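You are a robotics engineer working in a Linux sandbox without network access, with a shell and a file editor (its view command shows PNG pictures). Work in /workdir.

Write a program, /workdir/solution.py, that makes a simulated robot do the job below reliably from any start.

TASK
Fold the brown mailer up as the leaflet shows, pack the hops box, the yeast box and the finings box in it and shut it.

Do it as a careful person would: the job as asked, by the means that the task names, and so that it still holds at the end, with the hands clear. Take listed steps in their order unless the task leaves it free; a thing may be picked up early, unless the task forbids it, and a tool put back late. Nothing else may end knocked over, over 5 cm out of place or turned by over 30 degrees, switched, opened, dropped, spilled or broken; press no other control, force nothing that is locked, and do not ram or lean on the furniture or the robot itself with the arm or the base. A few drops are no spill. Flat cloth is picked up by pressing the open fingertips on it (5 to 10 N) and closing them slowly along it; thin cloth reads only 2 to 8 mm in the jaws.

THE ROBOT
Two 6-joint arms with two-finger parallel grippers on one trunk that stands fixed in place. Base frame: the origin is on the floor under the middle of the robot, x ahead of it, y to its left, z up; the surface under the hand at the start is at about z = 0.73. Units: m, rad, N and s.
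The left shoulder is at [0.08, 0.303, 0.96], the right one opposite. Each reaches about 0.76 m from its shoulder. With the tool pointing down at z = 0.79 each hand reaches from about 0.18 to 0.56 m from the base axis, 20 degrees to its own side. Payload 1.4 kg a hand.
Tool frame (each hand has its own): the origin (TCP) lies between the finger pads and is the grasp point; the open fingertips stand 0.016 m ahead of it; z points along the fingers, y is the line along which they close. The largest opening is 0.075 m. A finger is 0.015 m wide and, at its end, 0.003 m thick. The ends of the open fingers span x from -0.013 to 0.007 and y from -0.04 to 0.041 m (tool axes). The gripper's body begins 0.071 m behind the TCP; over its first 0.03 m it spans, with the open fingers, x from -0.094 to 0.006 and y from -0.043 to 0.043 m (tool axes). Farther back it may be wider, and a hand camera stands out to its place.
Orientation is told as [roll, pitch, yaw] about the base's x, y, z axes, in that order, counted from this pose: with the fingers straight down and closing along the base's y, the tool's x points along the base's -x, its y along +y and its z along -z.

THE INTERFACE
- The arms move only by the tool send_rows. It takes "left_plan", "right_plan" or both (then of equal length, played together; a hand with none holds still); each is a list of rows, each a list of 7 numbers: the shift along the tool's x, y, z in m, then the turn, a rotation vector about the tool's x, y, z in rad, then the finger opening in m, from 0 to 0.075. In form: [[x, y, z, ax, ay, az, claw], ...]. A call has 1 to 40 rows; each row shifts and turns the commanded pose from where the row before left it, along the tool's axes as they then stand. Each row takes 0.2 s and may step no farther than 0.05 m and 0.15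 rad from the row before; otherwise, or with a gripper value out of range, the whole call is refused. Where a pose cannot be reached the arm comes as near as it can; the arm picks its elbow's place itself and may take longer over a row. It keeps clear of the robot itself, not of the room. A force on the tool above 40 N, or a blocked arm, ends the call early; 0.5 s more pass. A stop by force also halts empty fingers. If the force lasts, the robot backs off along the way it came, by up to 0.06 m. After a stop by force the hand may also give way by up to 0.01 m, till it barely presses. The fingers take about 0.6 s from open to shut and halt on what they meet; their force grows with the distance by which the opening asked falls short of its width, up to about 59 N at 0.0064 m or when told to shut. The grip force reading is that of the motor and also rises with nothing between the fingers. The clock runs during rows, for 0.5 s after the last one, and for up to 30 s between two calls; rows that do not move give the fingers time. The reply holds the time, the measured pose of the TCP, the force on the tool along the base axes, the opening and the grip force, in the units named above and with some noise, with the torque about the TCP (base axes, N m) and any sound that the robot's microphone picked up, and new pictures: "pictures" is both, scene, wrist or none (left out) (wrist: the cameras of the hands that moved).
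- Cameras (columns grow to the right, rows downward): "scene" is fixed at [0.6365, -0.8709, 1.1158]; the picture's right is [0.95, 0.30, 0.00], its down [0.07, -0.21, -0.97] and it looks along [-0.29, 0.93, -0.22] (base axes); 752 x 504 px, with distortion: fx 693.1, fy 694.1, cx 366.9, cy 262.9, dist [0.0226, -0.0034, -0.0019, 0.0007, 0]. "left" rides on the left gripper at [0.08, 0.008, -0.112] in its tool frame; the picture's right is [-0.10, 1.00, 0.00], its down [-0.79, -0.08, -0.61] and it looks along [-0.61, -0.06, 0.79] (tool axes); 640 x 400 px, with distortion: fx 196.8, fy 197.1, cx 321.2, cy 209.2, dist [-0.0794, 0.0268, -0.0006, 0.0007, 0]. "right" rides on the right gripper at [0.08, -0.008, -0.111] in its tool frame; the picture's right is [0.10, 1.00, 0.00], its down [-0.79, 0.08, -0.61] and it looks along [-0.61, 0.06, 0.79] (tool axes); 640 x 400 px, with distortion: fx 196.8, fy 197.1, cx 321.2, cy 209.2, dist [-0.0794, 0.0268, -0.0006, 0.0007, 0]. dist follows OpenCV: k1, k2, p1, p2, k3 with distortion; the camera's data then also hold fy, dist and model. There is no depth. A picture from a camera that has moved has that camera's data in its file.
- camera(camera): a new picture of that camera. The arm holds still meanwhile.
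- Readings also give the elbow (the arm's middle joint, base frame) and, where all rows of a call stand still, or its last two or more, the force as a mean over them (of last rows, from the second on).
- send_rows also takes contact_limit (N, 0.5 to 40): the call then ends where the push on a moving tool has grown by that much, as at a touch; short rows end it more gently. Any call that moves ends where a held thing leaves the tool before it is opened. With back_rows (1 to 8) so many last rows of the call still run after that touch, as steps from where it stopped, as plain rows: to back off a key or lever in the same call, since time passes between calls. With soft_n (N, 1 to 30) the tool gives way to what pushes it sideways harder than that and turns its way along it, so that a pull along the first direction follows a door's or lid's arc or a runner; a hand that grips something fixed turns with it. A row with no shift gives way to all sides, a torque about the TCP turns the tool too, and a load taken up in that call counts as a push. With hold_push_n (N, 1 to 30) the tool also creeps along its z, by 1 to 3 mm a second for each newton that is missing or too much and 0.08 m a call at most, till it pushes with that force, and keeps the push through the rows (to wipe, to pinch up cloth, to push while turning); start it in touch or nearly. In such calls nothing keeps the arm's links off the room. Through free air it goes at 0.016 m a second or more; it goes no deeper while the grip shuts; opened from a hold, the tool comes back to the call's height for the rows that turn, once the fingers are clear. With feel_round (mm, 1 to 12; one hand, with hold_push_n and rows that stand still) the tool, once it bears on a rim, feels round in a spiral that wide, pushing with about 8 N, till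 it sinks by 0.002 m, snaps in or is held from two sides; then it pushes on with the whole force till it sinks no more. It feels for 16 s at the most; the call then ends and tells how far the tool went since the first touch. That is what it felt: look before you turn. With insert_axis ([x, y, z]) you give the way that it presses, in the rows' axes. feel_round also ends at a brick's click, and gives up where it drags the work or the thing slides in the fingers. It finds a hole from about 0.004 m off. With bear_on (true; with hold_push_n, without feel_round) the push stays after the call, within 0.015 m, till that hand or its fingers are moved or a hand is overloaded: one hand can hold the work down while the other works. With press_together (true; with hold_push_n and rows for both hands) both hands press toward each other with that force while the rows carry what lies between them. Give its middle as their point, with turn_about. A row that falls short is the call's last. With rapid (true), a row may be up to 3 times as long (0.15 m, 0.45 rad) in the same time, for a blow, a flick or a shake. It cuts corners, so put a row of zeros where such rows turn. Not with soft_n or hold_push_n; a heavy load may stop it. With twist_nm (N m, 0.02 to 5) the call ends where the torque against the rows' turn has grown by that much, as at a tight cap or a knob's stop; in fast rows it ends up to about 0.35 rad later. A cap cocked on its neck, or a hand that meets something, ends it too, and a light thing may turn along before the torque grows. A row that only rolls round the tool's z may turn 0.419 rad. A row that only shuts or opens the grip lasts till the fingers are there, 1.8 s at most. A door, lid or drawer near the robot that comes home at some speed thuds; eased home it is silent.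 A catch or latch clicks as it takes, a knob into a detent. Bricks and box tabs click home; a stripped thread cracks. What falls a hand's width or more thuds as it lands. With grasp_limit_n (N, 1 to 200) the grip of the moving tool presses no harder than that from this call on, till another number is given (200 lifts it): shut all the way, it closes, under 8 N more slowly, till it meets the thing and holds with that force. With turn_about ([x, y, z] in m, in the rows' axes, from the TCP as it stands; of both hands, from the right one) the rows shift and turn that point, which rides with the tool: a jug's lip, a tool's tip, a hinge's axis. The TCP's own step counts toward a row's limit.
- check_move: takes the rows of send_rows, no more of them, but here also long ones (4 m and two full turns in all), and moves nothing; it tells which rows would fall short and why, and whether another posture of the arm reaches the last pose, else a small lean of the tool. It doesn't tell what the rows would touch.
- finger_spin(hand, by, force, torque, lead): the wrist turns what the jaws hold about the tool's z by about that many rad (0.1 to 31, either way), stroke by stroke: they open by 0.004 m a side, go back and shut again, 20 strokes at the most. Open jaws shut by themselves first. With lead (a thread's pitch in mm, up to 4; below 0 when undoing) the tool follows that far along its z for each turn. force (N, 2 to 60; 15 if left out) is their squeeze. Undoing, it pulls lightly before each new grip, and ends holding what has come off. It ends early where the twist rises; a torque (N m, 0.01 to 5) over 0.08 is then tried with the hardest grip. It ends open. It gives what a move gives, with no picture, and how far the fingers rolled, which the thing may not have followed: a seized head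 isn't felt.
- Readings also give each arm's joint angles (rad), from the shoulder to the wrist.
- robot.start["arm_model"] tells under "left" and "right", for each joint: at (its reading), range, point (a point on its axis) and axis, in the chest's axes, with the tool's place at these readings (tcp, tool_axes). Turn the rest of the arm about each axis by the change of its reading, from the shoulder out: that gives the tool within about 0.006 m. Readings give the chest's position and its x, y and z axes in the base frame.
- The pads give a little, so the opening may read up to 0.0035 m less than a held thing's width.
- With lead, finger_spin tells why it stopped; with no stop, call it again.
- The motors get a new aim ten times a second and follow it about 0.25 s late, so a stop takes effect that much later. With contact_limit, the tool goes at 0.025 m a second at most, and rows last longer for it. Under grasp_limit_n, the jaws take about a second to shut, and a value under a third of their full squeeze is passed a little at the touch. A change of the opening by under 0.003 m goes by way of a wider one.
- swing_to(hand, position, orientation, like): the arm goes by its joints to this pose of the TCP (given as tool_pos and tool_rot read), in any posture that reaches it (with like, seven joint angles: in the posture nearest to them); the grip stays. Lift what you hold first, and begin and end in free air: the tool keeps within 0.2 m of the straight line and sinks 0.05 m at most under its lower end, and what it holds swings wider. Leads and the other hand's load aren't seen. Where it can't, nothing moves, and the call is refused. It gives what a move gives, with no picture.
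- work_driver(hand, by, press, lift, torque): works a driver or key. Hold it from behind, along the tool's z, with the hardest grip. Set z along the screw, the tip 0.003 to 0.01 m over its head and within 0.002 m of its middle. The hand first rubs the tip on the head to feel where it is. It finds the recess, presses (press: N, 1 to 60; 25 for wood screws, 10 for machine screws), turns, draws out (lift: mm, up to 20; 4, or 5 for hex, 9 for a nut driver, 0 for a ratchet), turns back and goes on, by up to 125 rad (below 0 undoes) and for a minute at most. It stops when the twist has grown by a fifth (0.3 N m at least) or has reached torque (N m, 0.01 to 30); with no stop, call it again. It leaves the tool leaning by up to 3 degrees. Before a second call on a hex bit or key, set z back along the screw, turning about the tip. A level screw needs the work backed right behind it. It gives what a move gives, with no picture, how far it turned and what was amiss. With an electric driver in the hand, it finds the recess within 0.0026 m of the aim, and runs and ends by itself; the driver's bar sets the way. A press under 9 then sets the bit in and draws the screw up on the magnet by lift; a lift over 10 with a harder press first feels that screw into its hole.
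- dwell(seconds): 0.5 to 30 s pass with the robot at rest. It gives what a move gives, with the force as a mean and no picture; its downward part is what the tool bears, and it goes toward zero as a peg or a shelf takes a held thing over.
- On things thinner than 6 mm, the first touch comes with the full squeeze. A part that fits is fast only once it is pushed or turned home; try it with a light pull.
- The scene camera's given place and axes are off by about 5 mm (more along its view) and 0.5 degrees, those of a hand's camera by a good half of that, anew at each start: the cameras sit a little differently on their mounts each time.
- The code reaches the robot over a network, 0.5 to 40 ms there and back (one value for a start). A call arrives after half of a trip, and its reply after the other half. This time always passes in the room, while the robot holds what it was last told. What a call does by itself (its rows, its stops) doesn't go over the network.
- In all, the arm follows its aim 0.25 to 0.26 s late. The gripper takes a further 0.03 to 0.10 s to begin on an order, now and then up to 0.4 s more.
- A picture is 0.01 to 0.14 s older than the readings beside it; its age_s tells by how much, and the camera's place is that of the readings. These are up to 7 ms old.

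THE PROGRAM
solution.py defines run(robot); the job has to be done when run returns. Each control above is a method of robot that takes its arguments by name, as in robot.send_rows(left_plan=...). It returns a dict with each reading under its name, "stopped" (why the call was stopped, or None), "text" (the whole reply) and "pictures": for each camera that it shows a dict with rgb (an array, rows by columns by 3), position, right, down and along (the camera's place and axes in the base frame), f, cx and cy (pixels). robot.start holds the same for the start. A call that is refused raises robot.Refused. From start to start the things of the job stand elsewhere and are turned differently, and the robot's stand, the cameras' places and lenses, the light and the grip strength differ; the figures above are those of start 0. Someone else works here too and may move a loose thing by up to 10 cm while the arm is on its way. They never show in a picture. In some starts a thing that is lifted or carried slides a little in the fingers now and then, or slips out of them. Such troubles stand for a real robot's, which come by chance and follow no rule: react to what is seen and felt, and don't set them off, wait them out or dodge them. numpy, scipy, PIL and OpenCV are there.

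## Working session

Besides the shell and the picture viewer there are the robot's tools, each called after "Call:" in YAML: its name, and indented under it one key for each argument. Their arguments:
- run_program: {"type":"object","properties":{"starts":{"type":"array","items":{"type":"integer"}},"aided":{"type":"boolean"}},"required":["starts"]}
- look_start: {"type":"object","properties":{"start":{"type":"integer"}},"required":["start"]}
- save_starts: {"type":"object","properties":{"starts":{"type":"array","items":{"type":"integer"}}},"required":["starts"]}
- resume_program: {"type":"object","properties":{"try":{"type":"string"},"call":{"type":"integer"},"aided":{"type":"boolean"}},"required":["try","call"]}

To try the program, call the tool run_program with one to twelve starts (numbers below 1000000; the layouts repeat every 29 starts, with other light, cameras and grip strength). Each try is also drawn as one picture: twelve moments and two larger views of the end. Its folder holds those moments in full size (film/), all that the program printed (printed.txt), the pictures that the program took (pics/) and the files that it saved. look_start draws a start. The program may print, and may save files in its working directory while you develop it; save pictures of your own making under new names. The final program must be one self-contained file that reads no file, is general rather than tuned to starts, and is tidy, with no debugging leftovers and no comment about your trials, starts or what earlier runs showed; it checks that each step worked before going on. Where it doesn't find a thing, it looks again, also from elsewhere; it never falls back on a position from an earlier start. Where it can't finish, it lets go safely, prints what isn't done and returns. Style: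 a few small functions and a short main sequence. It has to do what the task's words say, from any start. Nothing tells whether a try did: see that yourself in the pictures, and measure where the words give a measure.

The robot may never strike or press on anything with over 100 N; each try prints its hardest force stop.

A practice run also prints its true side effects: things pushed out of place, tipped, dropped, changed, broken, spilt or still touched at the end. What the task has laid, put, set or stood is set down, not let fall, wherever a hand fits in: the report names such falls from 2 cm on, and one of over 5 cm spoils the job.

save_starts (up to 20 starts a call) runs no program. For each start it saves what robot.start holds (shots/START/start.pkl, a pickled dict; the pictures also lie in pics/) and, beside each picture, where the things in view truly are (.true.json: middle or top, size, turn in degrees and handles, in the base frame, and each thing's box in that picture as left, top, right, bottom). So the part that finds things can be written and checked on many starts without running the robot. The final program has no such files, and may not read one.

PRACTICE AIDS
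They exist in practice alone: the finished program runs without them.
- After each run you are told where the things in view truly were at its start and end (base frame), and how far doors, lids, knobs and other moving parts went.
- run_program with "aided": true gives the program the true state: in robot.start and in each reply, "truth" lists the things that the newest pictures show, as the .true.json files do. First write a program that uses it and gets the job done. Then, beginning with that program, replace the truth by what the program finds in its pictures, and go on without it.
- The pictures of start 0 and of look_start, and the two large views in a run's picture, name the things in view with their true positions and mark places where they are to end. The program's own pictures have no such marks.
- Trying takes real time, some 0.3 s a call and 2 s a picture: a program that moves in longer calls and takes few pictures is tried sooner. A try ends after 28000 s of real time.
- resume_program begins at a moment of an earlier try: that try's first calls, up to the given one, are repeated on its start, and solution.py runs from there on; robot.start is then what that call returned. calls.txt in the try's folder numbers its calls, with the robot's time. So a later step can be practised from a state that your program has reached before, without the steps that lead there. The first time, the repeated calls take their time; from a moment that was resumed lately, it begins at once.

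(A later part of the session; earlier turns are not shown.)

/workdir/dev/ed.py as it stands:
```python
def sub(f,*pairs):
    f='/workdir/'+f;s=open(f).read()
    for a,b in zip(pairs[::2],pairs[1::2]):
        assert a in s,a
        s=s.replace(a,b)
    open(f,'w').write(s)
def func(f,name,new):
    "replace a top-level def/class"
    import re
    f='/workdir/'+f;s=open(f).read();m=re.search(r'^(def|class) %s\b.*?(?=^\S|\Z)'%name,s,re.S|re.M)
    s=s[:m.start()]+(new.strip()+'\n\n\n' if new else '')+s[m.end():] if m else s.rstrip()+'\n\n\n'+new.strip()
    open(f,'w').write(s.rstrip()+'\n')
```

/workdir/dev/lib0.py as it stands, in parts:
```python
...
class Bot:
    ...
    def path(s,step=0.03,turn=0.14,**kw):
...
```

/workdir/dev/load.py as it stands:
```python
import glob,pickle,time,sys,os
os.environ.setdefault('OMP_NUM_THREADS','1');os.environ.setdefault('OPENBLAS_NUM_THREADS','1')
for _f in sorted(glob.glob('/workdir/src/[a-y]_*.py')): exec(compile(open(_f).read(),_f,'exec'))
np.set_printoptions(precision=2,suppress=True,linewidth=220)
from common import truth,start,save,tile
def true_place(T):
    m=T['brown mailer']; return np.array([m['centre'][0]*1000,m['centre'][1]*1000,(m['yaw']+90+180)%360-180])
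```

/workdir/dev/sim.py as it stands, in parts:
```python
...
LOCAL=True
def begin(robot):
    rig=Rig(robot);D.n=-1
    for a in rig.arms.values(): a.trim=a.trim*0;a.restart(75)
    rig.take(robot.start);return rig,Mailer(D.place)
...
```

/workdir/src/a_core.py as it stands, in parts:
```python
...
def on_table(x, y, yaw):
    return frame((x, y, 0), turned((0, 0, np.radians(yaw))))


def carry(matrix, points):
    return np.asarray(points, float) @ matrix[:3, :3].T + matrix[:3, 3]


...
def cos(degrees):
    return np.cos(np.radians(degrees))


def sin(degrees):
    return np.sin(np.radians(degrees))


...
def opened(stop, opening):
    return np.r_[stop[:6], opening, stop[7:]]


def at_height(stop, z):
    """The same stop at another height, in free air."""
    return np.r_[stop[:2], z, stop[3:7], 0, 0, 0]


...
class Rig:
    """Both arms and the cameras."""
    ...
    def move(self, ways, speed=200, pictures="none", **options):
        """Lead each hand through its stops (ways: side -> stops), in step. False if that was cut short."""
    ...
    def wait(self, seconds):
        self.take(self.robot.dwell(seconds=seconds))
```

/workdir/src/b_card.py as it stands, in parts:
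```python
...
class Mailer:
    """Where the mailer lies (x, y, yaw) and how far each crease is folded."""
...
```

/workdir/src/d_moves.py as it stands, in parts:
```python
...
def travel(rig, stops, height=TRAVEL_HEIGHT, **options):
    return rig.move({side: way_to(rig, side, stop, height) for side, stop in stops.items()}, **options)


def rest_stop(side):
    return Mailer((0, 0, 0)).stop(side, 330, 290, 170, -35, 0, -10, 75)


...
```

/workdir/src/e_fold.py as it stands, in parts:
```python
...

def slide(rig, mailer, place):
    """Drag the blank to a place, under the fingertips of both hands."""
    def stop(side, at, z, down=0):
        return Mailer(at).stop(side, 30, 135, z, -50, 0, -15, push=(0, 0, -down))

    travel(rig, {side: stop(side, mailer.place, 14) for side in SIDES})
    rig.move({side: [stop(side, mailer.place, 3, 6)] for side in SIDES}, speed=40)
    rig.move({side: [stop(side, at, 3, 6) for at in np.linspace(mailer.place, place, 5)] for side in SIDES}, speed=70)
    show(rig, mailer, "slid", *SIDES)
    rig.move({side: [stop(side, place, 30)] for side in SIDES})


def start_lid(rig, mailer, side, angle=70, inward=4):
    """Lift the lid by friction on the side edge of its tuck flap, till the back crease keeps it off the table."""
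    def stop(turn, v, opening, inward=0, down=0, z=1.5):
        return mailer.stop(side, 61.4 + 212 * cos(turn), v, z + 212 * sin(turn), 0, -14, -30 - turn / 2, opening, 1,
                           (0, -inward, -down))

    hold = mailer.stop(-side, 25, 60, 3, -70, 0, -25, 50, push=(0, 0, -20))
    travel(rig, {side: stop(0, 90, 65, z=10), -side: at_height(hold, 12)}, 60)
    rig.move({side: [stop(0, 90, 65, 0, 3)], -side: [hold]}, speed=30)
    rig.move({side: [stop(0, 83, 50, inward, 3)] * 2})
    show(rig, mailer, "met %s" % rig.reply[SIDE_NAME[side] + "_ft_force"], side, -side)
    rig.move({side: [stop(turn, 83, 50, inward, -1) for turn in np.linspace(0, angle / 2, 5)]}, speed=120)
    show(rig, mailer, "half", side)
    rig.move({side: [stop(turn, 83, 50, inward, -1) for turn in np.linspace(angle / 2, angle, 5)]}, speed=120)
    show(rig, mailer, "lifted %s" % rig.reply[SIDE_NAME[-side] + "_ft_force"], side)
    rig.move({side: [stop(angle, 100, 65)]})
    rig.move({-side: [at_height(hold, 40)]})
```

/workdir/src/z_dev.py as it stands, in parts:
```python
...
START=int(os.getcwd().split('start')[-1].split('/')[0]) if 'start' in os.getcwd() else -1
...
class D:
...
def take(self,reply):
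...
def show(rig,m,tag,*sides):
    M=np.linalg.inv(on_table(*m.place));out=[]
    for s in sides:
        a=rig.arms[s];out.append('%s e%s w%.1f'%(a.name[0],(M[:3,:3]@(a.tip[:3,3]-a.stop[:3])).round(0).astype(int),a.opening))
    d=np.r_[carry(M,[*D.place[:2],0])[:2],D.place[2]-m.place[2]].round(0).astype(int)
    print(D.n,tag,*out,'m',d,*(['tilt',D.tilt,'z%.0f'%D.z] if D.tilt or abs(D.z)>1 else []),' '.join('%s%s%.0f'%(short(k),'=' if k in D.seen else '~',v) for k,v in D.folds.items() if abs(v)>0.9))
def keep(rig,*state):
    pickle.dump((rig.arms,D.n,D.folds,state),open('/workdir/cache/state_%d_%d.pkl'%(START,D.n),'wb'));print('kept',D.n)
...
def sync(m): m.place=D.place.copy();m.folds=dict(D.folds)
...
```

Call:
run_program:
  starts: [6]
  aided: true

```text
start 6: the program ran to its end; ended at 114 s after 78 calls; force stops 0; side effects: refill box is still touched; picture: runs/021_start6/film.png
truly, at the start (base frame, m): brown mailer middle [0.391, -0.047, 0.731], turned -92.0 degrees; hops box middle [0.602, 0.195, 0.738], turned -26.0 degrees; brown mailer inside top [0.395, -0.047, 0.733], turned -92.0 degrees; yeast box middle [0.543, -0.317, 0.738], turned -75.0 degrees; finings box middle [0.689, -0.358, 0.738], turned -34.0 degrees; brown mailer right inner wall middle [0.383, -0.255, 0.731], turned to 0.0 degrees (shut 90.0, open 0.0); brown mailer right wall top middle [0.385, -0.218, 0.731], turned to 0.0 degrees (shut 90.0, open 0.0); brown mailer right front ear middle [0.292, -0.166, 0.731], turned to -0.0 degrees (shut 90.0, open 0.0); brown mailer right outer wall middle [0.386, -0.18, 0.731], turned to 0.0 degrees (shut 90.0, open 0.0); brown mailer left front ear middle [0.301, 0.079, 0.731], turned to -0.0 degrees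 (shut 90.0, open 0.0); brown mailer right back ear middle [0.481, -0.173, 0.731], turned to 0.0 degrees (shut 90.0, open 0.0); brown mailer front wall middle [0.295, -0.043, 0.731], turned to 0.0 degrees (shut 90.0, open 0.0); brown mailer left outer wall middle [0.396, 0.086, 0.731], turned to 0.0 degrees (shut 90.0, open 0.0); brown mailer left wall top middle [0.398, 0.124, 0.731], turned to 0.0 degrees (shut 90.0, open 0.0); brown mailer left inner wall middle [0.399, 0.161, 0.731], turned to 0.0 degrees (shut 90.0, open 0.0); brown mailer back wall middle [0.487, -0.051, 0.731], turned to -0.0 degrees (shut 90.0, open 0.0)
truly, at the end (base frame, m): brown mailer middle [0.332, -0.006, 0.731], turned -93.0 degrees; hops box middle [0.602, 0.195, 0.738], turned -26.0 degrees; brown mailer inside top [0.336, -0.006, 0.733], turned -93.0 degrees; yeast box middle [0.543, -0.317, 0.738], turned -75.0 degrees; finings box middle [0.689, -0.358, 0.738], turned -34.0 degrees; brown mailer right outer wall middle [0.324, -0.139, 0.732], turned to 0.1 degrees (shut 90.0, open 0.0); brown mailer left lid wing middle [0.529, 0.095, 0.732], turned to 0.5 degrees (shut 90.0, open 0.0); brown mailer tuck flap middle [0.612, -0.022, 0.732], turned to 0.0 degrees (shut 90.0, open 0.0); brown mailer right back ear middle [0.419, -0.134, 0.732], turned to 0.1 degrees (shut 90.0, open 0.0); brown mailer lid middle [0.522, -0.017, 0.732], turned to -0.0 degrees (shut 90.0, open 0.0); brown mailer right wall top middle [0.322, -0.177, 0.732], turned to 0.4 degrees (shut 90.0, open 0.0); brown mailer back wall middle [0.428, -0.012, 0.731], turned to 0.0 degrees (shut 90.0, open 0.0); brown mailer right front ear middle [0.23, -0.123, 0.732], turned to 0.0 degrees (shut 90.0, open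 0.0); brown mailer front wall middle [0.236, -0.001, 0.732], turned to 0.1 degrees (shut 90.0, open 0.0); brown mailer right inner wall middle [0.319, -0.214, 0.732], turned to 0.0 degrees (shut 90.0, open 0.0); brown mailer left back ear middle [0.433, 0.111, 0.732], turned to 0.2 degrees (shut 90.0, open 0.0)
truly, parts that move: brown mailer right inner wall turns from 90 (shut) to 0 (open) degrees: 0 at the start, 0 to 0 on the way, 0 at the end; brown mailer right wall top turns from 90 (shut) to 0 (open) degrees: 0 at the start, 0 to 0.9 on the way, 0.4 at the end; brown mailer right front ear turns from 90 (shut) to 0 (open) degrees: -0 at the start, -0 to 0.1 on the way, 0 at the end; brown mailer right outer wall turns from 90 (shut) to 0 (open) degrees: 0 at the start, -0.1 to 0.1 on the way, 0.1 at the end; brown mailer left front ear turns from 90 (shut) to 0 (open) degrees: -0 at the start, -0 to -0 on the way, 0 at the end; brown mailer right back ear turns from 90 (shut) to 0 (open) degrees: 0 at the start, 0 to 0.1 on the way, 0.1 at the end; brown mailer front wall turns from 90 (shut) to 0 (open) degrees: 0 at the start, 0 to 0.2 on the way, 0.1 at the end; brown mailer left outer wall turns from 90 (shut) to 0 (open) degrees: 0 at the start, -0.1 to 0.1 on the way, 0.1 at the end
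drag 12 0 -15 70 want [-61.   47.    2.5] hands [-39.3  36.4   1.4] z 1.9 got [-30.   28.    2.5] [17.7, 20.2]
drag 12 40 0 70 want [ 19. -21.   0.] hands [ 6.7 -9.2  0.6] z 1.3 got [ 6. -9.  0.] [13.2, 12.9]
drag 6 40 0 70 want [-37.  28.   0.] hands [-23.7  19.2   0.8] z 2.1 got [-20.  14.  -1.] [7.3, 6.9]
drag 20 0 -15 70 want [ 33. -26.   1.] hands [ 3.3 -2.8 -0.2] z 1.1 got [ 2. -1.  0.] [27.2, 28.4]
drag 12 0 0 140 want [-49.  15.   1.] hands [-28.2   9.5   0.3] z 1.5 got [-22.   7.   0.] [12.5, 16.1]
-30 -14 4 3 [8.9 1.5] 0/-0 [1.4 1.4] 0/-0 [-1.9  3.6] 0/-0 [-2.1 30.2] 5/4
-30 -14 7 3 [7.9 1.8] 0/-0 [-0.9  1.7] 0/-0 [-6.4  4. ] 0/-0 [-7.7 32.9] 6/4
-20 -14 4 3 [ 8.1 -1.3] 0/-0 [-5.6 10.8] 0/-0 [-9.1  7. ] 0/0 [-11.8  33.1] 0/0
-20 -14 7 3 [ 7.9 -2.6] 0/0 [-3.9  1.6] 0/0 [-12.9   7.2] 0/0 [-19.4  32.9] 0/0
-30 -8 5 3 [10.5  1.1] 0/0 [1.6 1.3] 0/0 [-12.8   6.9] 0/-0 [-15.8  35.3] 0/-0
-30 -22 5 3 [9.9 1.2] 0/-0 [-0.4  1.6] 0/-0 [-13.4   8.3] 0/-0 [-14.8  37.2] 0/-0
-20 -22 5 3 [10.3  0.9] 0/-0 [-0.6  1.1] 0/-0 [-12.6   6.7] 0/-0 [-14.4  36.2] 0/-0
-30 -14 5 8 [11.3 -0.1] 0/-0 [ 5.2 -0.2] 0/-0 [-9.4  5.1] 0/-0 [-14.6  35.9] 0/-0
-38 -14 5 3 [10.1  1.9] 0/-0 [1.3 1.8] 0/-0 [-11.5   7.9] 0/-0 [-16.3  38.5] 0/-0
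```

```bash
cd /workdir/dev
python - <<'E'
from ed import *
func('src/e_fold.py','slide','''
def slide(rig, mailer, place):
    """Drag the blank to a place, under the fingertips of both hands."""
    def stop(side, at, z, push=(0, 0, 0)):
        return np.r_[Mailer(at).stop(side, 20, 135, z, -50, 0, -10)[:7], push]

    def drag(side):
        way = (stop(side, place, 0) - stop(side, mailer.place, 0))[:2]
        push = (*(way * 4 / (np.linalg.norm(way) + 3)), -5)
        return [stop(side, at, 3, push) for at in np.linspace(mailer.place, place, 5)] + [stop(side, place, 3)]

    travel(rig, {side: stop(side, mailer.place, 14) for side in SIDES})
    rig.move({side: [stop(side, mailer.place, 3, (0, 0, -5))] for side in SIDES}, speed=40)
    rig.move({side: drag(side) + [stop(side, place, 30)] for side in SIDES}, speed=70)
''')
func('src/e_fold.py','start_lid','''
def start_lid(rig, mailer, side, angle=70):
    """Lift the lid by friction on the side edge of its tuck flap, till the back crease keeps it off the table."""
    def stop(turn, v, opening, inward=0, down=0, z=1):
        return mailer.stop(side, 61.4 + 212 * cos(turn), v, z + 212 * sin(turn), 0, -14, -30 - 0.55 * turn, opening, 1,
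                           (0, -inward, -down))

    hold = mailer.stop(-side, 25, 60, 3, -70, 0, -25, 50, push=(0, 0, -20))
    travel(rig, {side: stop(0, 90, 65, z=10), -side: at_height(hold, 12)}, 40)
    rig.move({side: [stop(0, 90, 65, 0, 3)], -side: [hold]}, speed=30)
    rig.move({side: [stop(0, 83, 50, 5.5, down) for down in (3, 3, 2, 1, 0, -1, -2)]
              + [stop(turn, 83, 50, 5.5, -2) for turn in (0.5, 1, 2, 4, *np.linspace(8, angle, 10))]}, speed=120)
    show(rig, mailer, "lifted", side)
    rig.move({side: [stop(turn, 83, 50, 4) for turn in np.linspace(angle, 35, 6)] + [stop(35, 105, 75)]})
    rig.move({-side: [at_height(hold, 30)]})
''')
func('src/e_fold.py','at_lid','''
def at_lid(mailer, side, wall, lid, along, v, lean, pitch, opening, under=0):
    """A stop for jaws that come at the lid from its side, for these slopes of back wall and lid.

    Lean and pitch count as if the lid lay flat; the lower pad is so far under its outer face."""
    u = 61.4 + 69 * cos(wall) + along * cos(lid) + (under + 1.5) * sin(lid)
    z = 1.5 + 69 * sin(wall) + along * sin(lid) - (under + 1.5) * cos(lid)
    angles = Rotation.from_euler("YXY", (-lid, lean, pitch), degrees=True).as_euler("ZXY", degrees=True)
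    return mailer.stop(side, u, v, z, *angles, opening, 1)
''')
func('src/e_fold.py','stand_back_wall','''
def stand_back_wall(rig, mailer, side):
    """Raise the lid, and by it fold the back wall flat on the base, from where it springs back upright."""
    def held(wall, lid, at=mailer):
        return opened(at_lid(at, side, wall, lid, 82, 72, -90, 30, 3), 0)

    slope = mailer.folds["back"]
    hold = mailer.stop(-side, 35, 163, 3, 0, -25, -15, push=(0, 0, -15))
    travel(rig, {side: at_lid(mailer, side, slope, slope, 150, 125, -52, -30, 60, 22), -side: at_height(hold, 12)}, 30)
    rig.move({side: [at_lid(mailer, side, slope, slope, 150, 58, -52, -30, 60, 22)], -side: [hold]}, speed=80)
    show(rig, mailer, "caged", side)
    rig.move({side: [at_lid(mailer, side, turn, turn, 150, 58, np.interp(turn, (60, 115), (-52, -90)),
                            np.interp(turn, (40, 110), (-30, 30)), 60, np.interp(turn, (60, 115), (18, 0)))
                     for turn in np.linspace(slope, 122, 14)]})
    show(rig, mailer, "raised", side)
    rig.move({side: [at_lid(mailer, side, 119, 125, 82, 72, -90, 30, 20)] + [held(119, 125)] * 4})
    show(rig, mailer, "pinched", side)
    rig.move({-side: [at_height(hold, 20), rest_stop(-side)]})
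    rig.move({side: [held(wall, 125) for wall in np.linspace(119, 182, 8)]}, speed=60)
    show(rig, mailer, "flat", side)
    rig.wait(8)
    there = Mailer(WORK_PLACE)
    rig.move({side: [held(wall, min(125, wall - 18)) for wall in np.linspace(175, 100, 8)] + [held(100, 82, there)]})
    rig.move({side: [opened(held(100, 82, there), 75)] * 3 + [at_lid(there, side, 100, 82, 130, 190, -90, 30, 75, 36)]})
''')
sub('src/e_fold.py','def slide','WORK_PLACE = (390, 0, 0)\n\n\ndef slide')
E
cat > x7.py <<'E'
def trial(robot):
    rig,m=begin(robot);D.m=m
    slide(rig,m,(320,0,0));print(D.place);sync(m)
    start_lid(rig,m,1);rig.move({1:[rig.arms[1].stop]},pictures='both');show(rig,m,'free');print(D.place);sync(m)
    if not LOCAL: keep(rig,m)
    if m.folds['back']<12: return
    stand_back_wall(rig,m,1);rig.move({1:[rig.arms[1].stop]*5},pictures='both');show(rig,m,'free');print(D.place)
    if not LOCAL: keep(rig,m)
E
python sim.py x7 391 -47 -2 | tail -28
```

```text
   #2 Ltip+:l_outer 5, Ltip-:l_outer 3, Rtip-:r_outer 3, Rtip+:r_outer 5
   #3 Ltip+:l_outer 16, Ltip-:l_outer 16, Rtip-:r_outer 17, Rtip+:r_outer 10
[332.5  -6.4  -1.9]
   #5 Rtip+:base 36, Ltip+:table 7
   #6 Ltip+:table 13, Rtip+:base 44, Ltip+:tuck 6, Rtip-:base 22, Ltip-:tuck 5
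6 lifted l e[ 0 -6  4] w50.4 m [ 8  4 -4] tilt 1 z2 BA=70 LI=5 TU=-7 rfe=1 ro=1
   #7 Rtip-:base 18, Rtip+:base 33, Ltip-:tuck 4
   #8 Rtip-:base 7, Rtip+:base 22
9 free m [ 7  3 -4] BA=24 LI=-1
[339.9  -3.2  -5.5]
   #11 Rtip+:r_top 40, Lmid+:tuck 1
11 caged l e[0 0 0] w60.0 m [0 1 0] BA=24 LI=-1
   #12 Lmid+:lid 1, Lmid+:tuck 1, Ltip+:tuck 1
12 raised l e[2 0 2] w60.0 m [-3  5  2] BA=114 LI=9 TU=1
   #13 Ltip+:tuck 1, Rtip+:r_top 27, Ltip+:lid 21, Lmid+:tuck 6, Lmid+:lid 17, Ltip-:lid 15, Lmid-:lid 17, Lmid-:tuck 6, Lmid+:l_wing 21, Ltop+:l_wing 5, Ltip-:l_wing 7, Lmid-:l_wing 10, r_backear:r_outer 4,
13 pinched l e[ 1 -1  3] w3.0 m [1 7 1] tilt 1 z2 BA=118 LI=8
   #14 Ltip+:lid 28, Ltip+:l_wing 5, Lmid+:l_wing 7, r_backear:r_outer 1, Rtip+:r_top 19
   #15 Ltip+:lid 36, Lmid+:lid 22, Ltip-:lid 24, Lmid-:lid 29, Lmid+:tuck 18, Lmid-:tuck 12, Ltip+:l_wing 13, Lmid+:l_wing 19, Lmid-:l_wing 15, r_backear:r_outer 8, base:l_backear 52, base:r_backear 52, l_ba
15 flat l e[ 23 -11  39] w3.0 m [15 -8 -2] tilt 1 z1 BA=133 LI=6 lbe=-4 rbe=-5
   #16 base:l_backear 63, base:r_backear 63, Ltip+:lid 29, Ltip-:lid 18, Lmid+:tuck 10, Lmid+:l_wing 24, Lmid-:l_wing 11
   #17 Ltip+:lid 34, Lmid+:lid 27, Ltip-:lid 35, Lmid-:tuck 16, Lmid-:l_wing 22, Ltop+:l_wing 11
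   #18 Ltip-:lid 2, Lmid+:tuck 1
19 free m [12 12  4] BA=62
[352.5   7.3  -1.3]
sim 57 s in 17 s
```

```bash
cd /workdir/dev && python - <<'E'
from ed import *
sub('src/e_fold.py','''        return mailer.stop(side, 61.4 + 212 * cos(turn), v, z + 212 * sin(turn), 0, -14, -30 - 0.55 * turn, opening, 1,
                           (0, -inward, -down))''','''        return at_lid(mailer, side, turn, turn, 143, v, -14, 0.25 * turn - 30, opening, -z, (0, -inward, -down))''',
'opening, under=0):','opening, under=0, push=(0, 0, 0)):','*angles, opening, 1)','*angles, opening, 1, push)')
E
python sim.py x7 391 -47 -2 | head -12 | cut -c1-200; cd ..; ./mk x7
```

```text
   #2 Ltip+:l_outer 5, Ltip-:l_outer 3, Rtip-:r_outer 3, Rtip+:r_outer 5
   #3 Ltip+:l_outer 16, Ltip-:l_outer 16, Rtip-:r_outer 17, Rtip+:r_outer 10
[332.5  -6.4  -1.9]
   #5 Rtip+:base 36, Ltip+:table 7
   #6 Ltip+:table 13, Rtip+:base 43, Ltip+:tuck 4, Rtip-:base 17
6 lifted l e[ 0 -5  4] w50.2 m [ 8  4 -3] tilt 0 z1 BA=68 LI=8 TU=1
   #7 Rtip+:base 30, Ltip+:tuck 4
   #8 Rtip-:base 9, Rtip+:base 20
9 free m [ 7  3 -3] BA=22 LI=-1
[339.4  -3.5  -5.3]
   #11 Rtip+:r_top 40, Lmid+:tuck 0
11 caged l e[0 0 0] w60.0 m [0 1 0] BA=23 LI=-1
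```

Call:
run_program:
  starts: [6]
  aided: true

```text
start 6: the program ran to its end; ended at 26 s after 11 calls; force stops 0; side effects: none; picture: runs/022_start6/film.png
truly, at the start (base frame, m): brown mailer middle [0.391, -0.047, 0.731], turned -92.0 degrees; hops box middle [0.602, 0.195, 0.738], turned -26.0 degrees; brown mailer inside top [0.395, -0.047, 0.733], turned -92.0 degrees; yeast box middle [0.543, -0.317, 0.738], turned -75.0 degrees; finings box middle [0.689, -0.358, 0.738], turned -34.0 degrees; brown mailer right inner wall middle [0.383, -0.255, 0.731], turned to 0.0 degrees (shut 90.0, open 0.0); brown mailer right wall top middle [0.385, -0.218, 0.731], turned to 0.0 degrees (shut 90.0, open 0.0); brown mailer right front ear middle [0.292, -0.166, 0.731], turned to -0.0 degrees (shut 90.0, open 0.0); brown mailer right outer wall middle [0.386, -0.18, 0.731], turned to 0.0 degrees (shut 90.0, open 0.0); brown mailer left front ear middle [0.301, 0.079, 0.731], turned to -0.0 degrees (shut 90.0, open 0.0); brown mailer right back ear middle [0.481, -0.173, 0.731], turned to 0.0 degrees (shut 90.0, open 0.0); brown mailer front wall middle [0.295, -0.043, 0.731], turned to 0.0 degrees (shut 90.0, open 0.0); brown mailer left outer wall middle [0.396, 0.086, 0.731], turned to 0.0 degrees (shut 90.0, open 0.0); brown mailer left wall top middle [0.398, 0.124, 0.731], turned to 0.0 degrees (shut 90.0, open 0.0); brown mailer left inner wall middle [0.399, 0.161, 0.731], turned to 0.0 degrees (shut 90.0, open 0.0); brown mailer back wall middle [0.487, -0.051, 0.731], turned to -0.0 degrees (shut 90.0, open 0.0)
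truly, at the end (base frame, m): brown mailer middle [0.343, -0.013, 0.732], turned -91.0 degrees; hops box middle [0.602, 0.195, 0.738], turned -26.0 degrees; brown mailer inside top [0.347, -0.013, 0.733], turned -91.0 degrees; yeast box middle [0.543, -0.317, 0.738], turned -75.0 degrees; finings box middle [0.689, -0.358, 0.738], turned -34.0 degrees; brown mailer right outer wall middle [0.342, -0.146, 0.732], turned to 0.0 degrees (shut 90.0, open 0.0); brown mailer right back ear middle [0.437, -0.137, 0.732], turned to 0.1 degrees (shut 90.0, open 0.0); brown mailer back wall middle [0.44, -0.014, 0.732], turned to 0.1 degrees (shut 90.0, open 0.0); brown mailer right wall top middle [0.342, -0.184, 0.732], turned to 0.3 degrees (shut 90.0, open 0.0); brown mailer right front ear middle [0.248, -0.135, 0.732], turned to 0.1 degrees (shut 90.0, open 0.0); brown mailer front wall middle [0.248, -0.012, 0.732], turned to 0.1 degrees (shut 90.0, open 0.0); brown mailer left lid wing middle [0.536, 0.097, 0.732], turned to 0.9 degrees (shut 90.0, open 0.0); brown mailer right inner wall middle [0.341, -0.222, 0.732], turned to -0.0 degrees (shut 90.0, open 0.0); brown mailer lid middle [0.534, -0.015, 0.732], turned to -0.2 degrees (shut 90.0, open 0.0); brown mailer tuck flap middle [0.625, -0.016, 0.732], turned to 0.1 degrees (shut 90.0, open 0.0); brown mailer right lid wing middle [0.533, -0.128, 0.732], turned to 0.9 degrees (shut 90.0, open 0.0)
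truly, parts that move: brown mailer right inner wall turns from 90 (shut) to 0 (open) degrees: 0 at the start, 0 to 0 on the way, -0 at the end; brown mailer right wall top turns from 90 (shut) to 0 (open) degrees: 0 at the start, 0 to 0.3 on the way, 0.3 at the end; brown mailer right front ear turns from 90 (shut) to 0 (open) degrees: -0 at the start, -0 to 0.1 on the way, 0.1 at the end; brown mailer right outer wall turns from 90 (shut) to 0 (open) degrees: 0 at the start, 0 to 0 on the way, 0 at the end; brown mailer left front ear turns from 90 (shut) to 0 (open) degrees: -0 at the start, -0 to -0 on the way, 0 at the end; brown mailer right back ear turns from 90 (shut) to 0 (open) degrees: 0 at the start, 0 to 0.1 on the way, 0.1 at the end; brown mailer front wall turns from 90 (shut) to 0 (open) degrees: 0 at the start, 0 to 0.1 on the way, 0.1 at the end; brown mailer left outer wall turns from 90 (shut) to 0 (open) degrees: 0 at the start, 0 to 0.1 on the way, 0.1 at the end
[343. -13.   0.]
8 lifted l e[ -3 -15   7] w50.3 m [ 1  0 -1] 
11 free m [ 0  0 -1] 
[343. -13.  -1.]
Traceback (most recent call last):
  File "solution.py", line 659, in run
    try: trial(robot)
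         ~~~~~^^^^^^^
  File "solution.py", line 666, in trial
    if not LOCAL: keep(rig,m)
                  ~~~~^^^^^^^
  File "solution.py", line 640, in keep
    pickle.dump((rig.arms,D.n,D.folds,state),open('/workdir/cache/state_%d_%d.pkl'%(START,D.n),'wb'));print('kept',D.n)
    ~~~~~~~~~~~^^^^^^^^^^^^^^^^^^^^^^^^^^^^^^^^^^^^^^^^^^^^^^^^^^^^^^^^^^^^^^^^^^^^^^^^^^^^^^^^^^^^^^
_pickle.PicklingError: Can't pickle <class '<run_path>.Arm'>: import of module '<run_path>' failed
```

View /workdir/runs/022_start6/film.png

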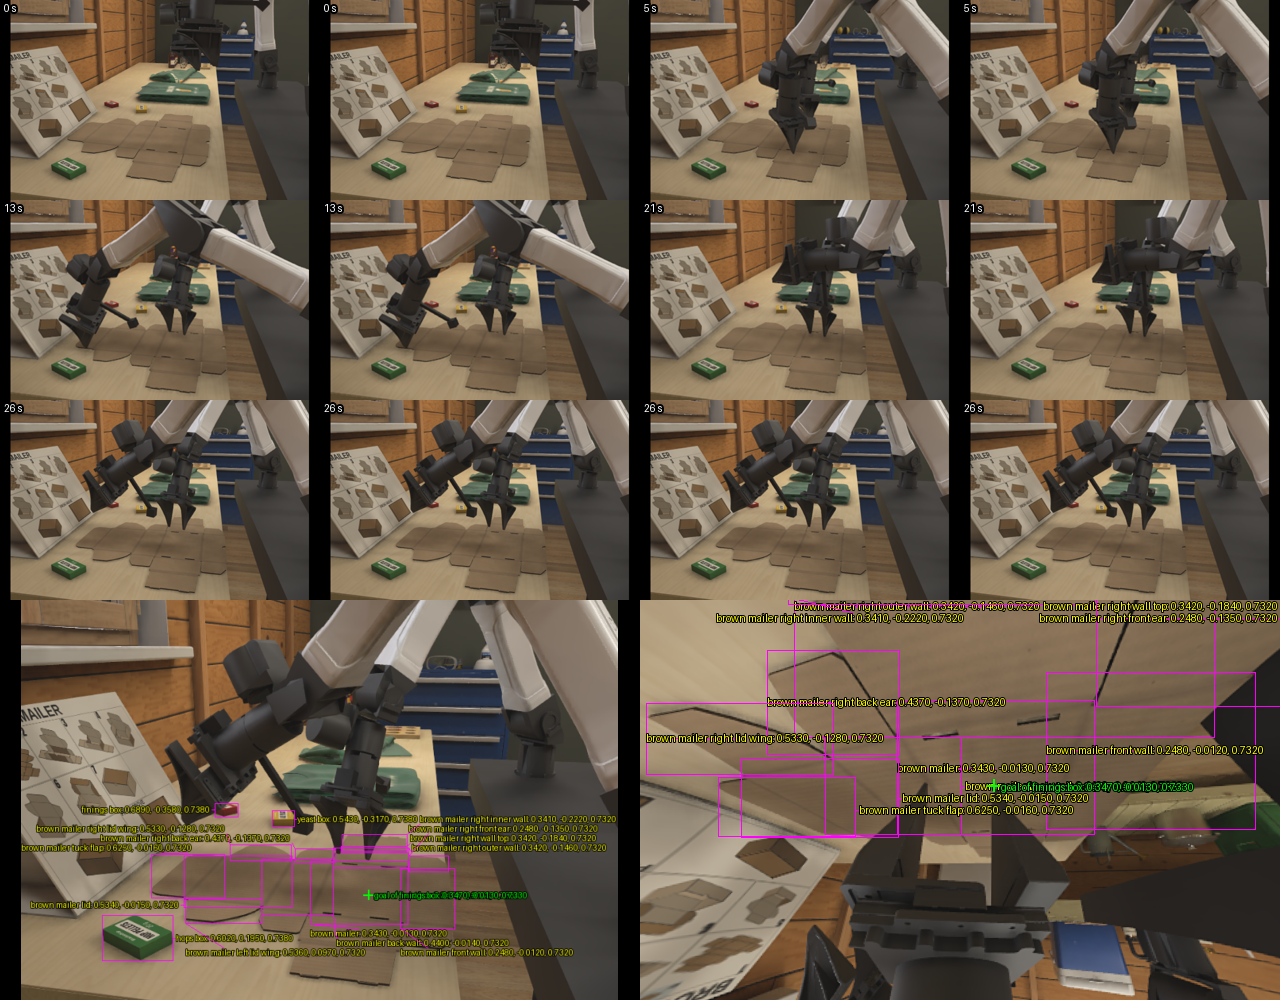

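```bash
cd /workdir && python - <<'E'
import sys;sys.path.insert(0,'dev')
from ed import *
func('src/z_dev.py','keep','''
def keep(rig,m):
    if not LOCAL: pickle.dump(({s:a.__dict__ for s,a in rig.arms.items()},D.folds,m.__dict__),open('/workdir/cache/state_%d_%d.pkl'%(START,D.n),'wb'));print('kept',D.n)
''')
func('src/z_dev.py','restore','''
def restore(robot,n):
    rig=Rig(robot);m=Mailer((0,0,0));A,D.folds,m.__dict__=pickle.load(open('/workdir/cache/state_%d_%d.pkl'%(START,n),'rb'))
    for s in SIDES: rig.arms[s].__dict__.update(A[s])
    D.n=n-1;rig.take(robot.start);return rig,m
''')
E
cat > dev/x8.py <<'E'
def trial(robot):
    rig,m=begin(robot);D.m=m;side=1
    for k in range(2): slide(rig,m,(280,10,0));sync(m);print(m.place)
    hold=m.stop(-side,25,60,3,-70,0,-25,50,push=(0,0,-22))
    travel(rig,{-side:at_height(hold,12)},60);rig.move({-side:[hold]},speed=30)
    travel(rig,{side:m.stop(side,273,60,60,0,0,-40,75)},60,pictures='wrist');print(D.seen)
    for pitch,lean,inward,down in ((-30,-14,3,3),(-30,-14,5.5,3),(-30,-8,5.5,3),(-30,-22,5.5,3),(-30,-30,5.5,3),(-20,-14,5.5,3),(-10,-14,5.5,3),(-10,-22,5.5,3),(-38,-14,5.5,3),(-30,-14,8,3)):
        stop=lambda turn,v,opening,inward=0,down=0,z=1:at_lid(m,side,turn,turn,143,v,lean,pitch,opening,-z,(0,-inward,-down))
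        o=[];m.place=D.place.copy()
        def note():
            a=rig.arms[side];b,l,t=np.cumsum([D.folds[k] for k in ('back','lid','tuck')]);z=69*sin(b)+120*sin(l)+23*sin(t)
            o.append('%s %.0f'%((carry(np.linalg.inv(on_table(*m.place)),carry(a.tip,(0,a.opening/2,0)))-(273,83,z))[1:],z))
        travel(rig,{side:stop(0,92,65,z=10)},20)
        rig.move({side:[stop(0,92,65,0,down)]},speed=30);note()
        rig.move({side:[stop(0,83,50,inward,d) for d in (3,3,2,1,0)]});note()
        rig.move({side:[stop(0,83,50,inward,d) for d in (-1,-2)]});note()
        for T in ((.5,1,2),(4,8),(12,),(12,)*15):
            rig.move({side:[stop(t,83,50,inward,-2) for t in T]},speed=100);note()
        rig.move({side:[stop(1,83,50,inward),stop(1,100,65,z=10)]})
        print(pitch,lean,inward,*o)
E
./mk x8
```

```text
(no output)
```

Call:
run_program:
  starts: [6]
  aided: true

```text
start 6: the program ran to its end; ended at 156 s after 101 calls; force stops 0; side effects: refill box is still touched; picture: runs/023_start6/film.png
truly, at the start (base frame, m): brown mailer middle [0.391, -0.047, 0.731], turned -92.0 degrees; hops box middle [0.602, 0.195, 0.738], turned -26.0 degrees; brown mailer inside top [0.395, -0.047, 0.733], turned -92.0 degrees; yeast box middle [0.543, -0.317, 0.738], turned -75.0 degrees; finings box middle [0.689, -0.358, 0.738], turned -34.0 degrees; brown mailer right inner wall middle [0.383, -0.255, 0.731], turned to 0.0 degrees (shut 90.0, open 0.0); brown mailer right wall top middle [0.385, -0.218, 0.731], turned to 0.0 degrees (shut 90.0, open 0.0); brown mailer right front ear middle [0.292, -0.166, 0.731], turned to -0.0 degrees (shut 90.0, open 0.0); brown mailer right outer wall middle [0.386, -0.18, 0.731],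 turned to 0.0 degrees (shut 90.0, open 0.0); brown mailer left front ear middle [0.301, 0.079, 0.731], turned to -0.0 degrees (shut 90.0, open 0.0); brown mailer right back ear middle [0.481, -0.173, 0.731], turned to 0.0 degrees (shut 90.0, open 0.0); brown mailer front wall middle [0.295, -0.043, 0.731], turned to 0.0 degrees (shut 90.0, open 0.0); brown mailer left outer wall middle [0.396, 0.086, 0.731], turned to 0.0 degrees (shut 90.0, open 0.0); brown mailer left wall top middle [0.398, 0.124, 0.731], turned to 0.0 degrees (shut 90.0, open 0.0); brown mailer left inner wall middle [0.399, 0.161, 0.731], turned to 0.0 degrees (shut 90.0, open 0.0); brown mailer back wall middle [0.487, -0.051, 0.731], turned to -0.0 degrees (shut 90.0, open 0.0)
truly, at the end (base frame, m): brown mailer middle [0.307, 0.008, 0.731], turned -97.0 degrees; hops box middle [0.602, 0.195, 0.738], turned -26.0 degrees; brown mailer inside top [0.311, 0.008, 0.733], turned -97.0 degrees; yeast box middle [0.543, -0.317, 0.738], turned -75.0 degrees; finings box middle [0.689, -0.358, 0.738], turned -34.0 degrees; brown mailer right outer wall middle [0.291, -0.124, 0.731], turned to 0.0 degrees (shut 90.0, open 0.0); brown mailer left lid wing middle [0.51, 0.098, 0.732], turned to 1.0 degrees (shut 90.0, open 0.0); brown mailer tuck flap middle [0.586, -0.025, 0.732], turned to -0.0 degrees (shut 90.0, open 0.0); brown mailer right back ear middle [0.387, -0.125, 0.732], turned to 0.1 degrees (shut 90.0, open 0.0); brown mailer right wall top middle [0.287, -0.162, 0.732], turned to 0.3 degrees (shut 90.0, open 0.0); brown mailer lid middle [0.496, -0.014, 0.732], turned to 0.2 degrees (shut 90.0, open 0.0); brown mailer back wall middle [0.403, -0.003, 0.731], turned to 0.0 degrees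 (shut 90.0, open 0.0); brown mailer right front ear middle [0.199, -0.102, 0.732], turned to 0.0 degrees (shut 90.0, open 0.0); brown mailer front wall middle [0.212, 0.019, 0.732], turned to 0.1 degrees (shut 90.0, open 0.0); brown mailer right inner wall middle [0.283, -0.199, 0.732], turned to -0.0 degrees (shut 90.0, open 0.0); brown mailer left back ear middle [0.416, 0.119, 0.732], turned to 0.2 degrees (shut 90.0, open 0.0)
truly, parts that move: brown mailer right inner wall turns from 90 (shut) to 0 (open) degrees: 0 at the start, 0 to 0 on the way, -0 at the end; brown mailer right wall top turns from 90 (shut) to 0 (open) degrees: 0 at the start, 0 to 0.4 on the way, 0.3 at the end; brown mailer right front ear turns from 90 (shut) to 0 (open) degrees: -0 at the start, -0 to -0 on the way, 0 at the end; brown mailer right outer wall turns from 90 (shut) to 0 (open) degrees: 0 at the start, 0 to 0 on the way, 0 at the end; brown mailer left front ear turns from 90 (shut) to 0 (open) degrees: -0 at the start, -0 to -0 on the way, 0 at the end; brown mailer right back ear turns from 90 (shut) to 0 (open) degrees: 0 at the start, 0 to 0.1 on the way, 0.1 at the end; brown mailer front wall turns from 90 (shut) to 0 (open) degrees: 0 at the start, 0 to 0.1 on the way, 0.1 at the end; brown mailer left outer wall turns from 90 (shut) to 0 (open) degrees: 0 at the start, 0 to 0.1 on the way, 0.1 at the end
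[313.  -4.  -1.]
[294.   5.   0.]
{'tuck', 'lid', ('inner', -1), 'back', ('front ear', -1), ('wing', -1), 'front', ('back ear', -1), ('outer', -1), ('wing', 1), ('top', -1)}
-30 -14 3 [10.8  1.5] 0 [-0.2  2.7] 0 [-1.   3.2] 0 [-1.2  3.5] 5 [-1.5  3. ] 28 [-7.3 47.9] 0 [-9.3 50.6] 0
-30 -14 5.5 [8.9 1.4] 0 [-1.1  3.2] -0 [-2.9  3.5] 0 [-4.4  3.7] 5 [-4.6  3. ] 28 [-4.9  2.4] 43 [-5.2  2.3] 44
-30 -8 5.5 [11.6  0.7] 0 [-2.8  2.1] 0 [-4.7  2.4] 3 [-5.1  2.8] 6 [-5.1  2.1] 28 [-5.6  1.6] 44 [-5.9  1.7] 44
-30 -22 5.5 [9.9 0.9] 1 [-3.   2.6] 0 [-3.3  3.1] 0 [-3.9  3.4] 6 [-3.9  2.3] 28 [-4.1  2.5] 42 [-4.5  2.4] 43
-30 -30 5.5 [8.2 1.8] -0 [-2.5  3.4] -0 [-2.6  3.9] -0 [-3.1  4.3] 6 [-13.6  36.7] 0 [-15.3  53. ] 0 [-15.4  54.1] 0
-20 -14 5.5 [10.7  0.8] 0 [-3.8  2.2] 0 [-4.6  2.6] 2 [-4.9  2.4] 7 [-14.1  35.1] 0 [-17.1  50.1] 0 [-17.8  51.6] 0
-10 -14 5.5 [16.   0.6] 0 [3.5 1.6] 0 [4.4 0.2] 2 [-10.5  15. ] 0 [-17.2  33.9] 0 [-15.7  46.5] 0 [-17.4  49.8] 0
-10 -22 5.5 [12.1  0.4] 0 [-1.2  2.7] 1 [-12.2   7. ] 0 [-17.2  20. ] 0 [-14.8  33.8] 0 [-15.9  50.2] 0 [-17.6  53.4] 0
-38 -14 5.5 [11.6  2.3] -0 [-1.9  3.5] -0 [-2.  4.] -0 [-2.9  4.6] 4 [-3.1  3.8] 26 [-3.4  3.3] 41 [-3.5  3.4] 42
-30 -14 8 [9.4 1.5] 0 [-2.5  3.2] -0 [-5.8  3.6] 1 [-6.4  3.7] 7 [-7.   3.3] 30 [-7.3  2.9] 45 [-8.1  3.2] 45
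```

```bash
cd /workdir/dev
python - <<'E'
from ed import *
func('src/e_fold.py','start_lid','''
def start_lid(rig, mailer, side, angle=70):
    """Lift the lid by friction on the side edge of its tuck flap, till the back crease keeps it off the table."""
    def stop(turn, v, opening, inward=0, down=0, z=1):
        return at_lid(mailer, side, turn, turn, 143, v, -10, 0.3 * turn - 34, opening, -z, (0, -inward, -down))

    hold = mailer.stop(-side, 25, 60, 3, -70, 0, -25, 50, push=(0, 0, -22))
    travel(rig, {side: stop(0, 90, 75, z=10), -side: at_height(hold, 12)}, 40)
    rig.move({side: [stop(0, 90, 75, 0, 3)], -side: [hold]}, speed=30)
    rig.move({side: [stop(0, 83, 60, 6.5, down) for down in (3, 3, 2, 1, 0, -1, -2)]
              + [stop(turn, 83, 60, 6.5, -2) for turn in (0.5, 1, 2, 4)]}, speed=60)
    show(rig, mailer, "caught", side)
    for part in np.split(np.linspace(8, angle, 12), 3):
        rig.move({side: [stop(turn, 83, 60, 6.5, -1) for turn in part]}, speed=60)
        show(rig, mailer, "lifted", side)
    rig.move({side: [stop(turn, 83, 60, 4) for turn in np.linspace(angle, 35, 6)] + [stop(35, 105, 75)]})
    rig.move({-side: [at_height(hold, 30)]})
''')
sub('dev/x7.py','slide(rig,m,(320,0,0));print(D.place);sync(m)','''p=np.array((305,0,0));slide(rig,m,m.place+(p-m.place)*1.35);print(D.place);sync(m)
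    travel(rig,{1:m.stop(1,273,60,60,0,0,-40,75)},60,pictures='wrist')''')
E
cd ..; ./mk x7
```

```text
(no output)
```

Call:
run_program:
  starts: [6]
  aided: true

```text
start 6: the program ran to its end; ended at 30 s after 15 calls; force stops 0; side effects: none; picture: runs/024_start6/film.png
truly, at the start (base frame, m): brown mailer middle [0.391, -0.047, 0.731], turned -92.0 degrees; hops box middle [0.602, 0.195, 0.738], turned -26.0 degrees; brown mailer inside top [0.395, -0.047, 0.733], turned -92.0 degrees; yeast box middle [0.543, -0.317, 0.738], turned -75.0 degrees; finings box middle [0.689, -0.358, 0.738], turned -34.0 degrees; brown mailer right inner wall middle [0.383, -0.255, 0.731], turned to 0.0 degrees (shut 90.0, open 0.0); brown mailer right wall top middle [0.385, -0.218, 0.731], turned to 0.0 degrees (shut 90.0, open 0.0); brown mailer right front ear middle [0.292, -0.166, 0.731], turned to -0.0 degrees (shut 90.0, open 0.0); brown mailer right outer wall middle [0.386, -0.18, 0.731], turned to 0.0 degrees (shut 90.0, open 0.0); brown mailer left front ear middle [0.301, 0.079, 0.731], turned to -0.0 degrees (shut 90.0, open 0.0); brown mailer right back ear middle [0.481, -0.173, 0.731], turned to 0.0 degrees (shut 90.0, open 0.0); brown mailer front wall middle [0.295, -0.043, 0.731], turned to 0.0 degrees (shut 90.0, open 0.0); brown mailer left outer wall middle [0.396, 0.086, 0.731], turned to 0.0 degrees (shut 90.0, open 0.0); brown mailer left wall top middle [0.398, 0.124, 0.731], turned to 0.0 degrees (shut 90.0, open 0.0); brown mailer left inner wall middle [0.399, 0.161, 0.731], turned to 0.0 degrees (shut 90.0, open 0.0); brown mailer back wall middle [0.487, -0.051, 0.731], turned to -0.0 degrees (shut 90.0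, open 0.0)
truly, at the end (base frame, m): brown mailer middle [0.31, 0.002, 0.731], turned -92.0 degrees; hops box middle [0.602, 0.195, 0.738], turned -26.0 degrees; brown mailer inside top [0.314, 0.002, 0.733], turned -92.0 degrees; yeast box middle [0.543, -0.317, 0.738], turned -75.0 degrees; finings box middle [0.689, -0.358, 0.738], turned -34.0 degrees; brown mailer right outer wall middle [0.306, -0.131, 0.732], turned to 0.0 degrees (shut 90.0, open 0.0); brown mailer right back ear middle [0.401, -0.123, 0.732], turned to 0.0 degrees (shut 90.0, open 0.0); brown mailer back wall middle [0.406, -0.001, 0.732], turned to 1.0 degrees (shut 90.0, open 0.0); brown mailer right wall top middle [0.305, -0.169, 0.732], turned to 0.4 degrees (shut 90.0, open 0.0); brown mailer right front ear middle [0.212, -0.118, 0.732], turned to 0.0 degrees (shut 90.0, open 0.0); brown mailer front wall middle [0.214, 0.005, 0.732], turned to 0.1 degrees (shut 90.0, open 0.0); brown mailer left lid wing middle [0.504, 0.109, 0.732], turned to -0.1 degrees (shut 90.0, open 0.0); brown mailer right inner wall middle [0.304, -0.206, 0.732], turned to -0.0 degrees (shut 90.0, open 0.0); brown mailer lid middle [0.501, -0.004, 0.732], turned to -1.5 degrees (shut 90.0, open 0.0); brown mailer tuck flap middle [0.591, -0.006, 0.732], turned to 0.4 degrees (shut 90.0, open 0.0); brown mailer right lid wing middle [0.498, -0.116, 0.732], turned to -0.1 degrees (shut 90.0, open 0.0)
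truly, parts that move: brown mailer right inner wall turns from 90 (shut) to 0 (open) degrees: 0 at the start, 0 to 0 on the way, -0 at the end; brown mailer right wall top turns from 90 (shut) to 0 (open) degrees: 0 at the start, 0 to 0.4 on the way, 0.4 at the end; brown mailer right front ear turns from 90 (shut) to 0 (open) degrees: -0 at the start, -0 to -0 on the way, 0 at the end; brown mailer right outer wall turns from 90 (shut) to 0 (open) degrees: 0 at the start, 0 to 0 on the way, 0 at the end; brown mailer left front ear turns from 90 (shut) to 0 (open) degrees: -0 at the start, -0 to -0 on the way, 0 at the end; brown mailer right back ear turns from 90 (shut) to 0 (open) degrees: 0 at the start, 0 to 0 on the way, 0 at the end; brown mailer front wall turns from 90 (shut) to 0 (open) degrees: 0 at the start, 0 to 0.1 on the way, 0.1 at the end; brown mailer left outer wall turns from 90 (shut) to 0 (open) degrees: 0 at the start, 0 to 0.2 on the way, 0.2 at the end
[309.   2.  -1.]
9 caught l e[-1 -5  1] w60.3 m [1 0 0] BA=2 LI=2
10 lifted l e[  0 -14   6] w59.9 m [ 1  0 -1] BA=1 LI=-2
11 lifted l e[ -2 -17   7] w59.9 m [ 1  0 -1] BA=1 LI=-2
12 lifted l e[ -4 -16   5] w59.9 m [ 1  0 -1] BA=1 LI=-2
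15 free m [ 1  0 -1] BA=1 LI=-2
[310.   2.  -2.]
kept 15
```

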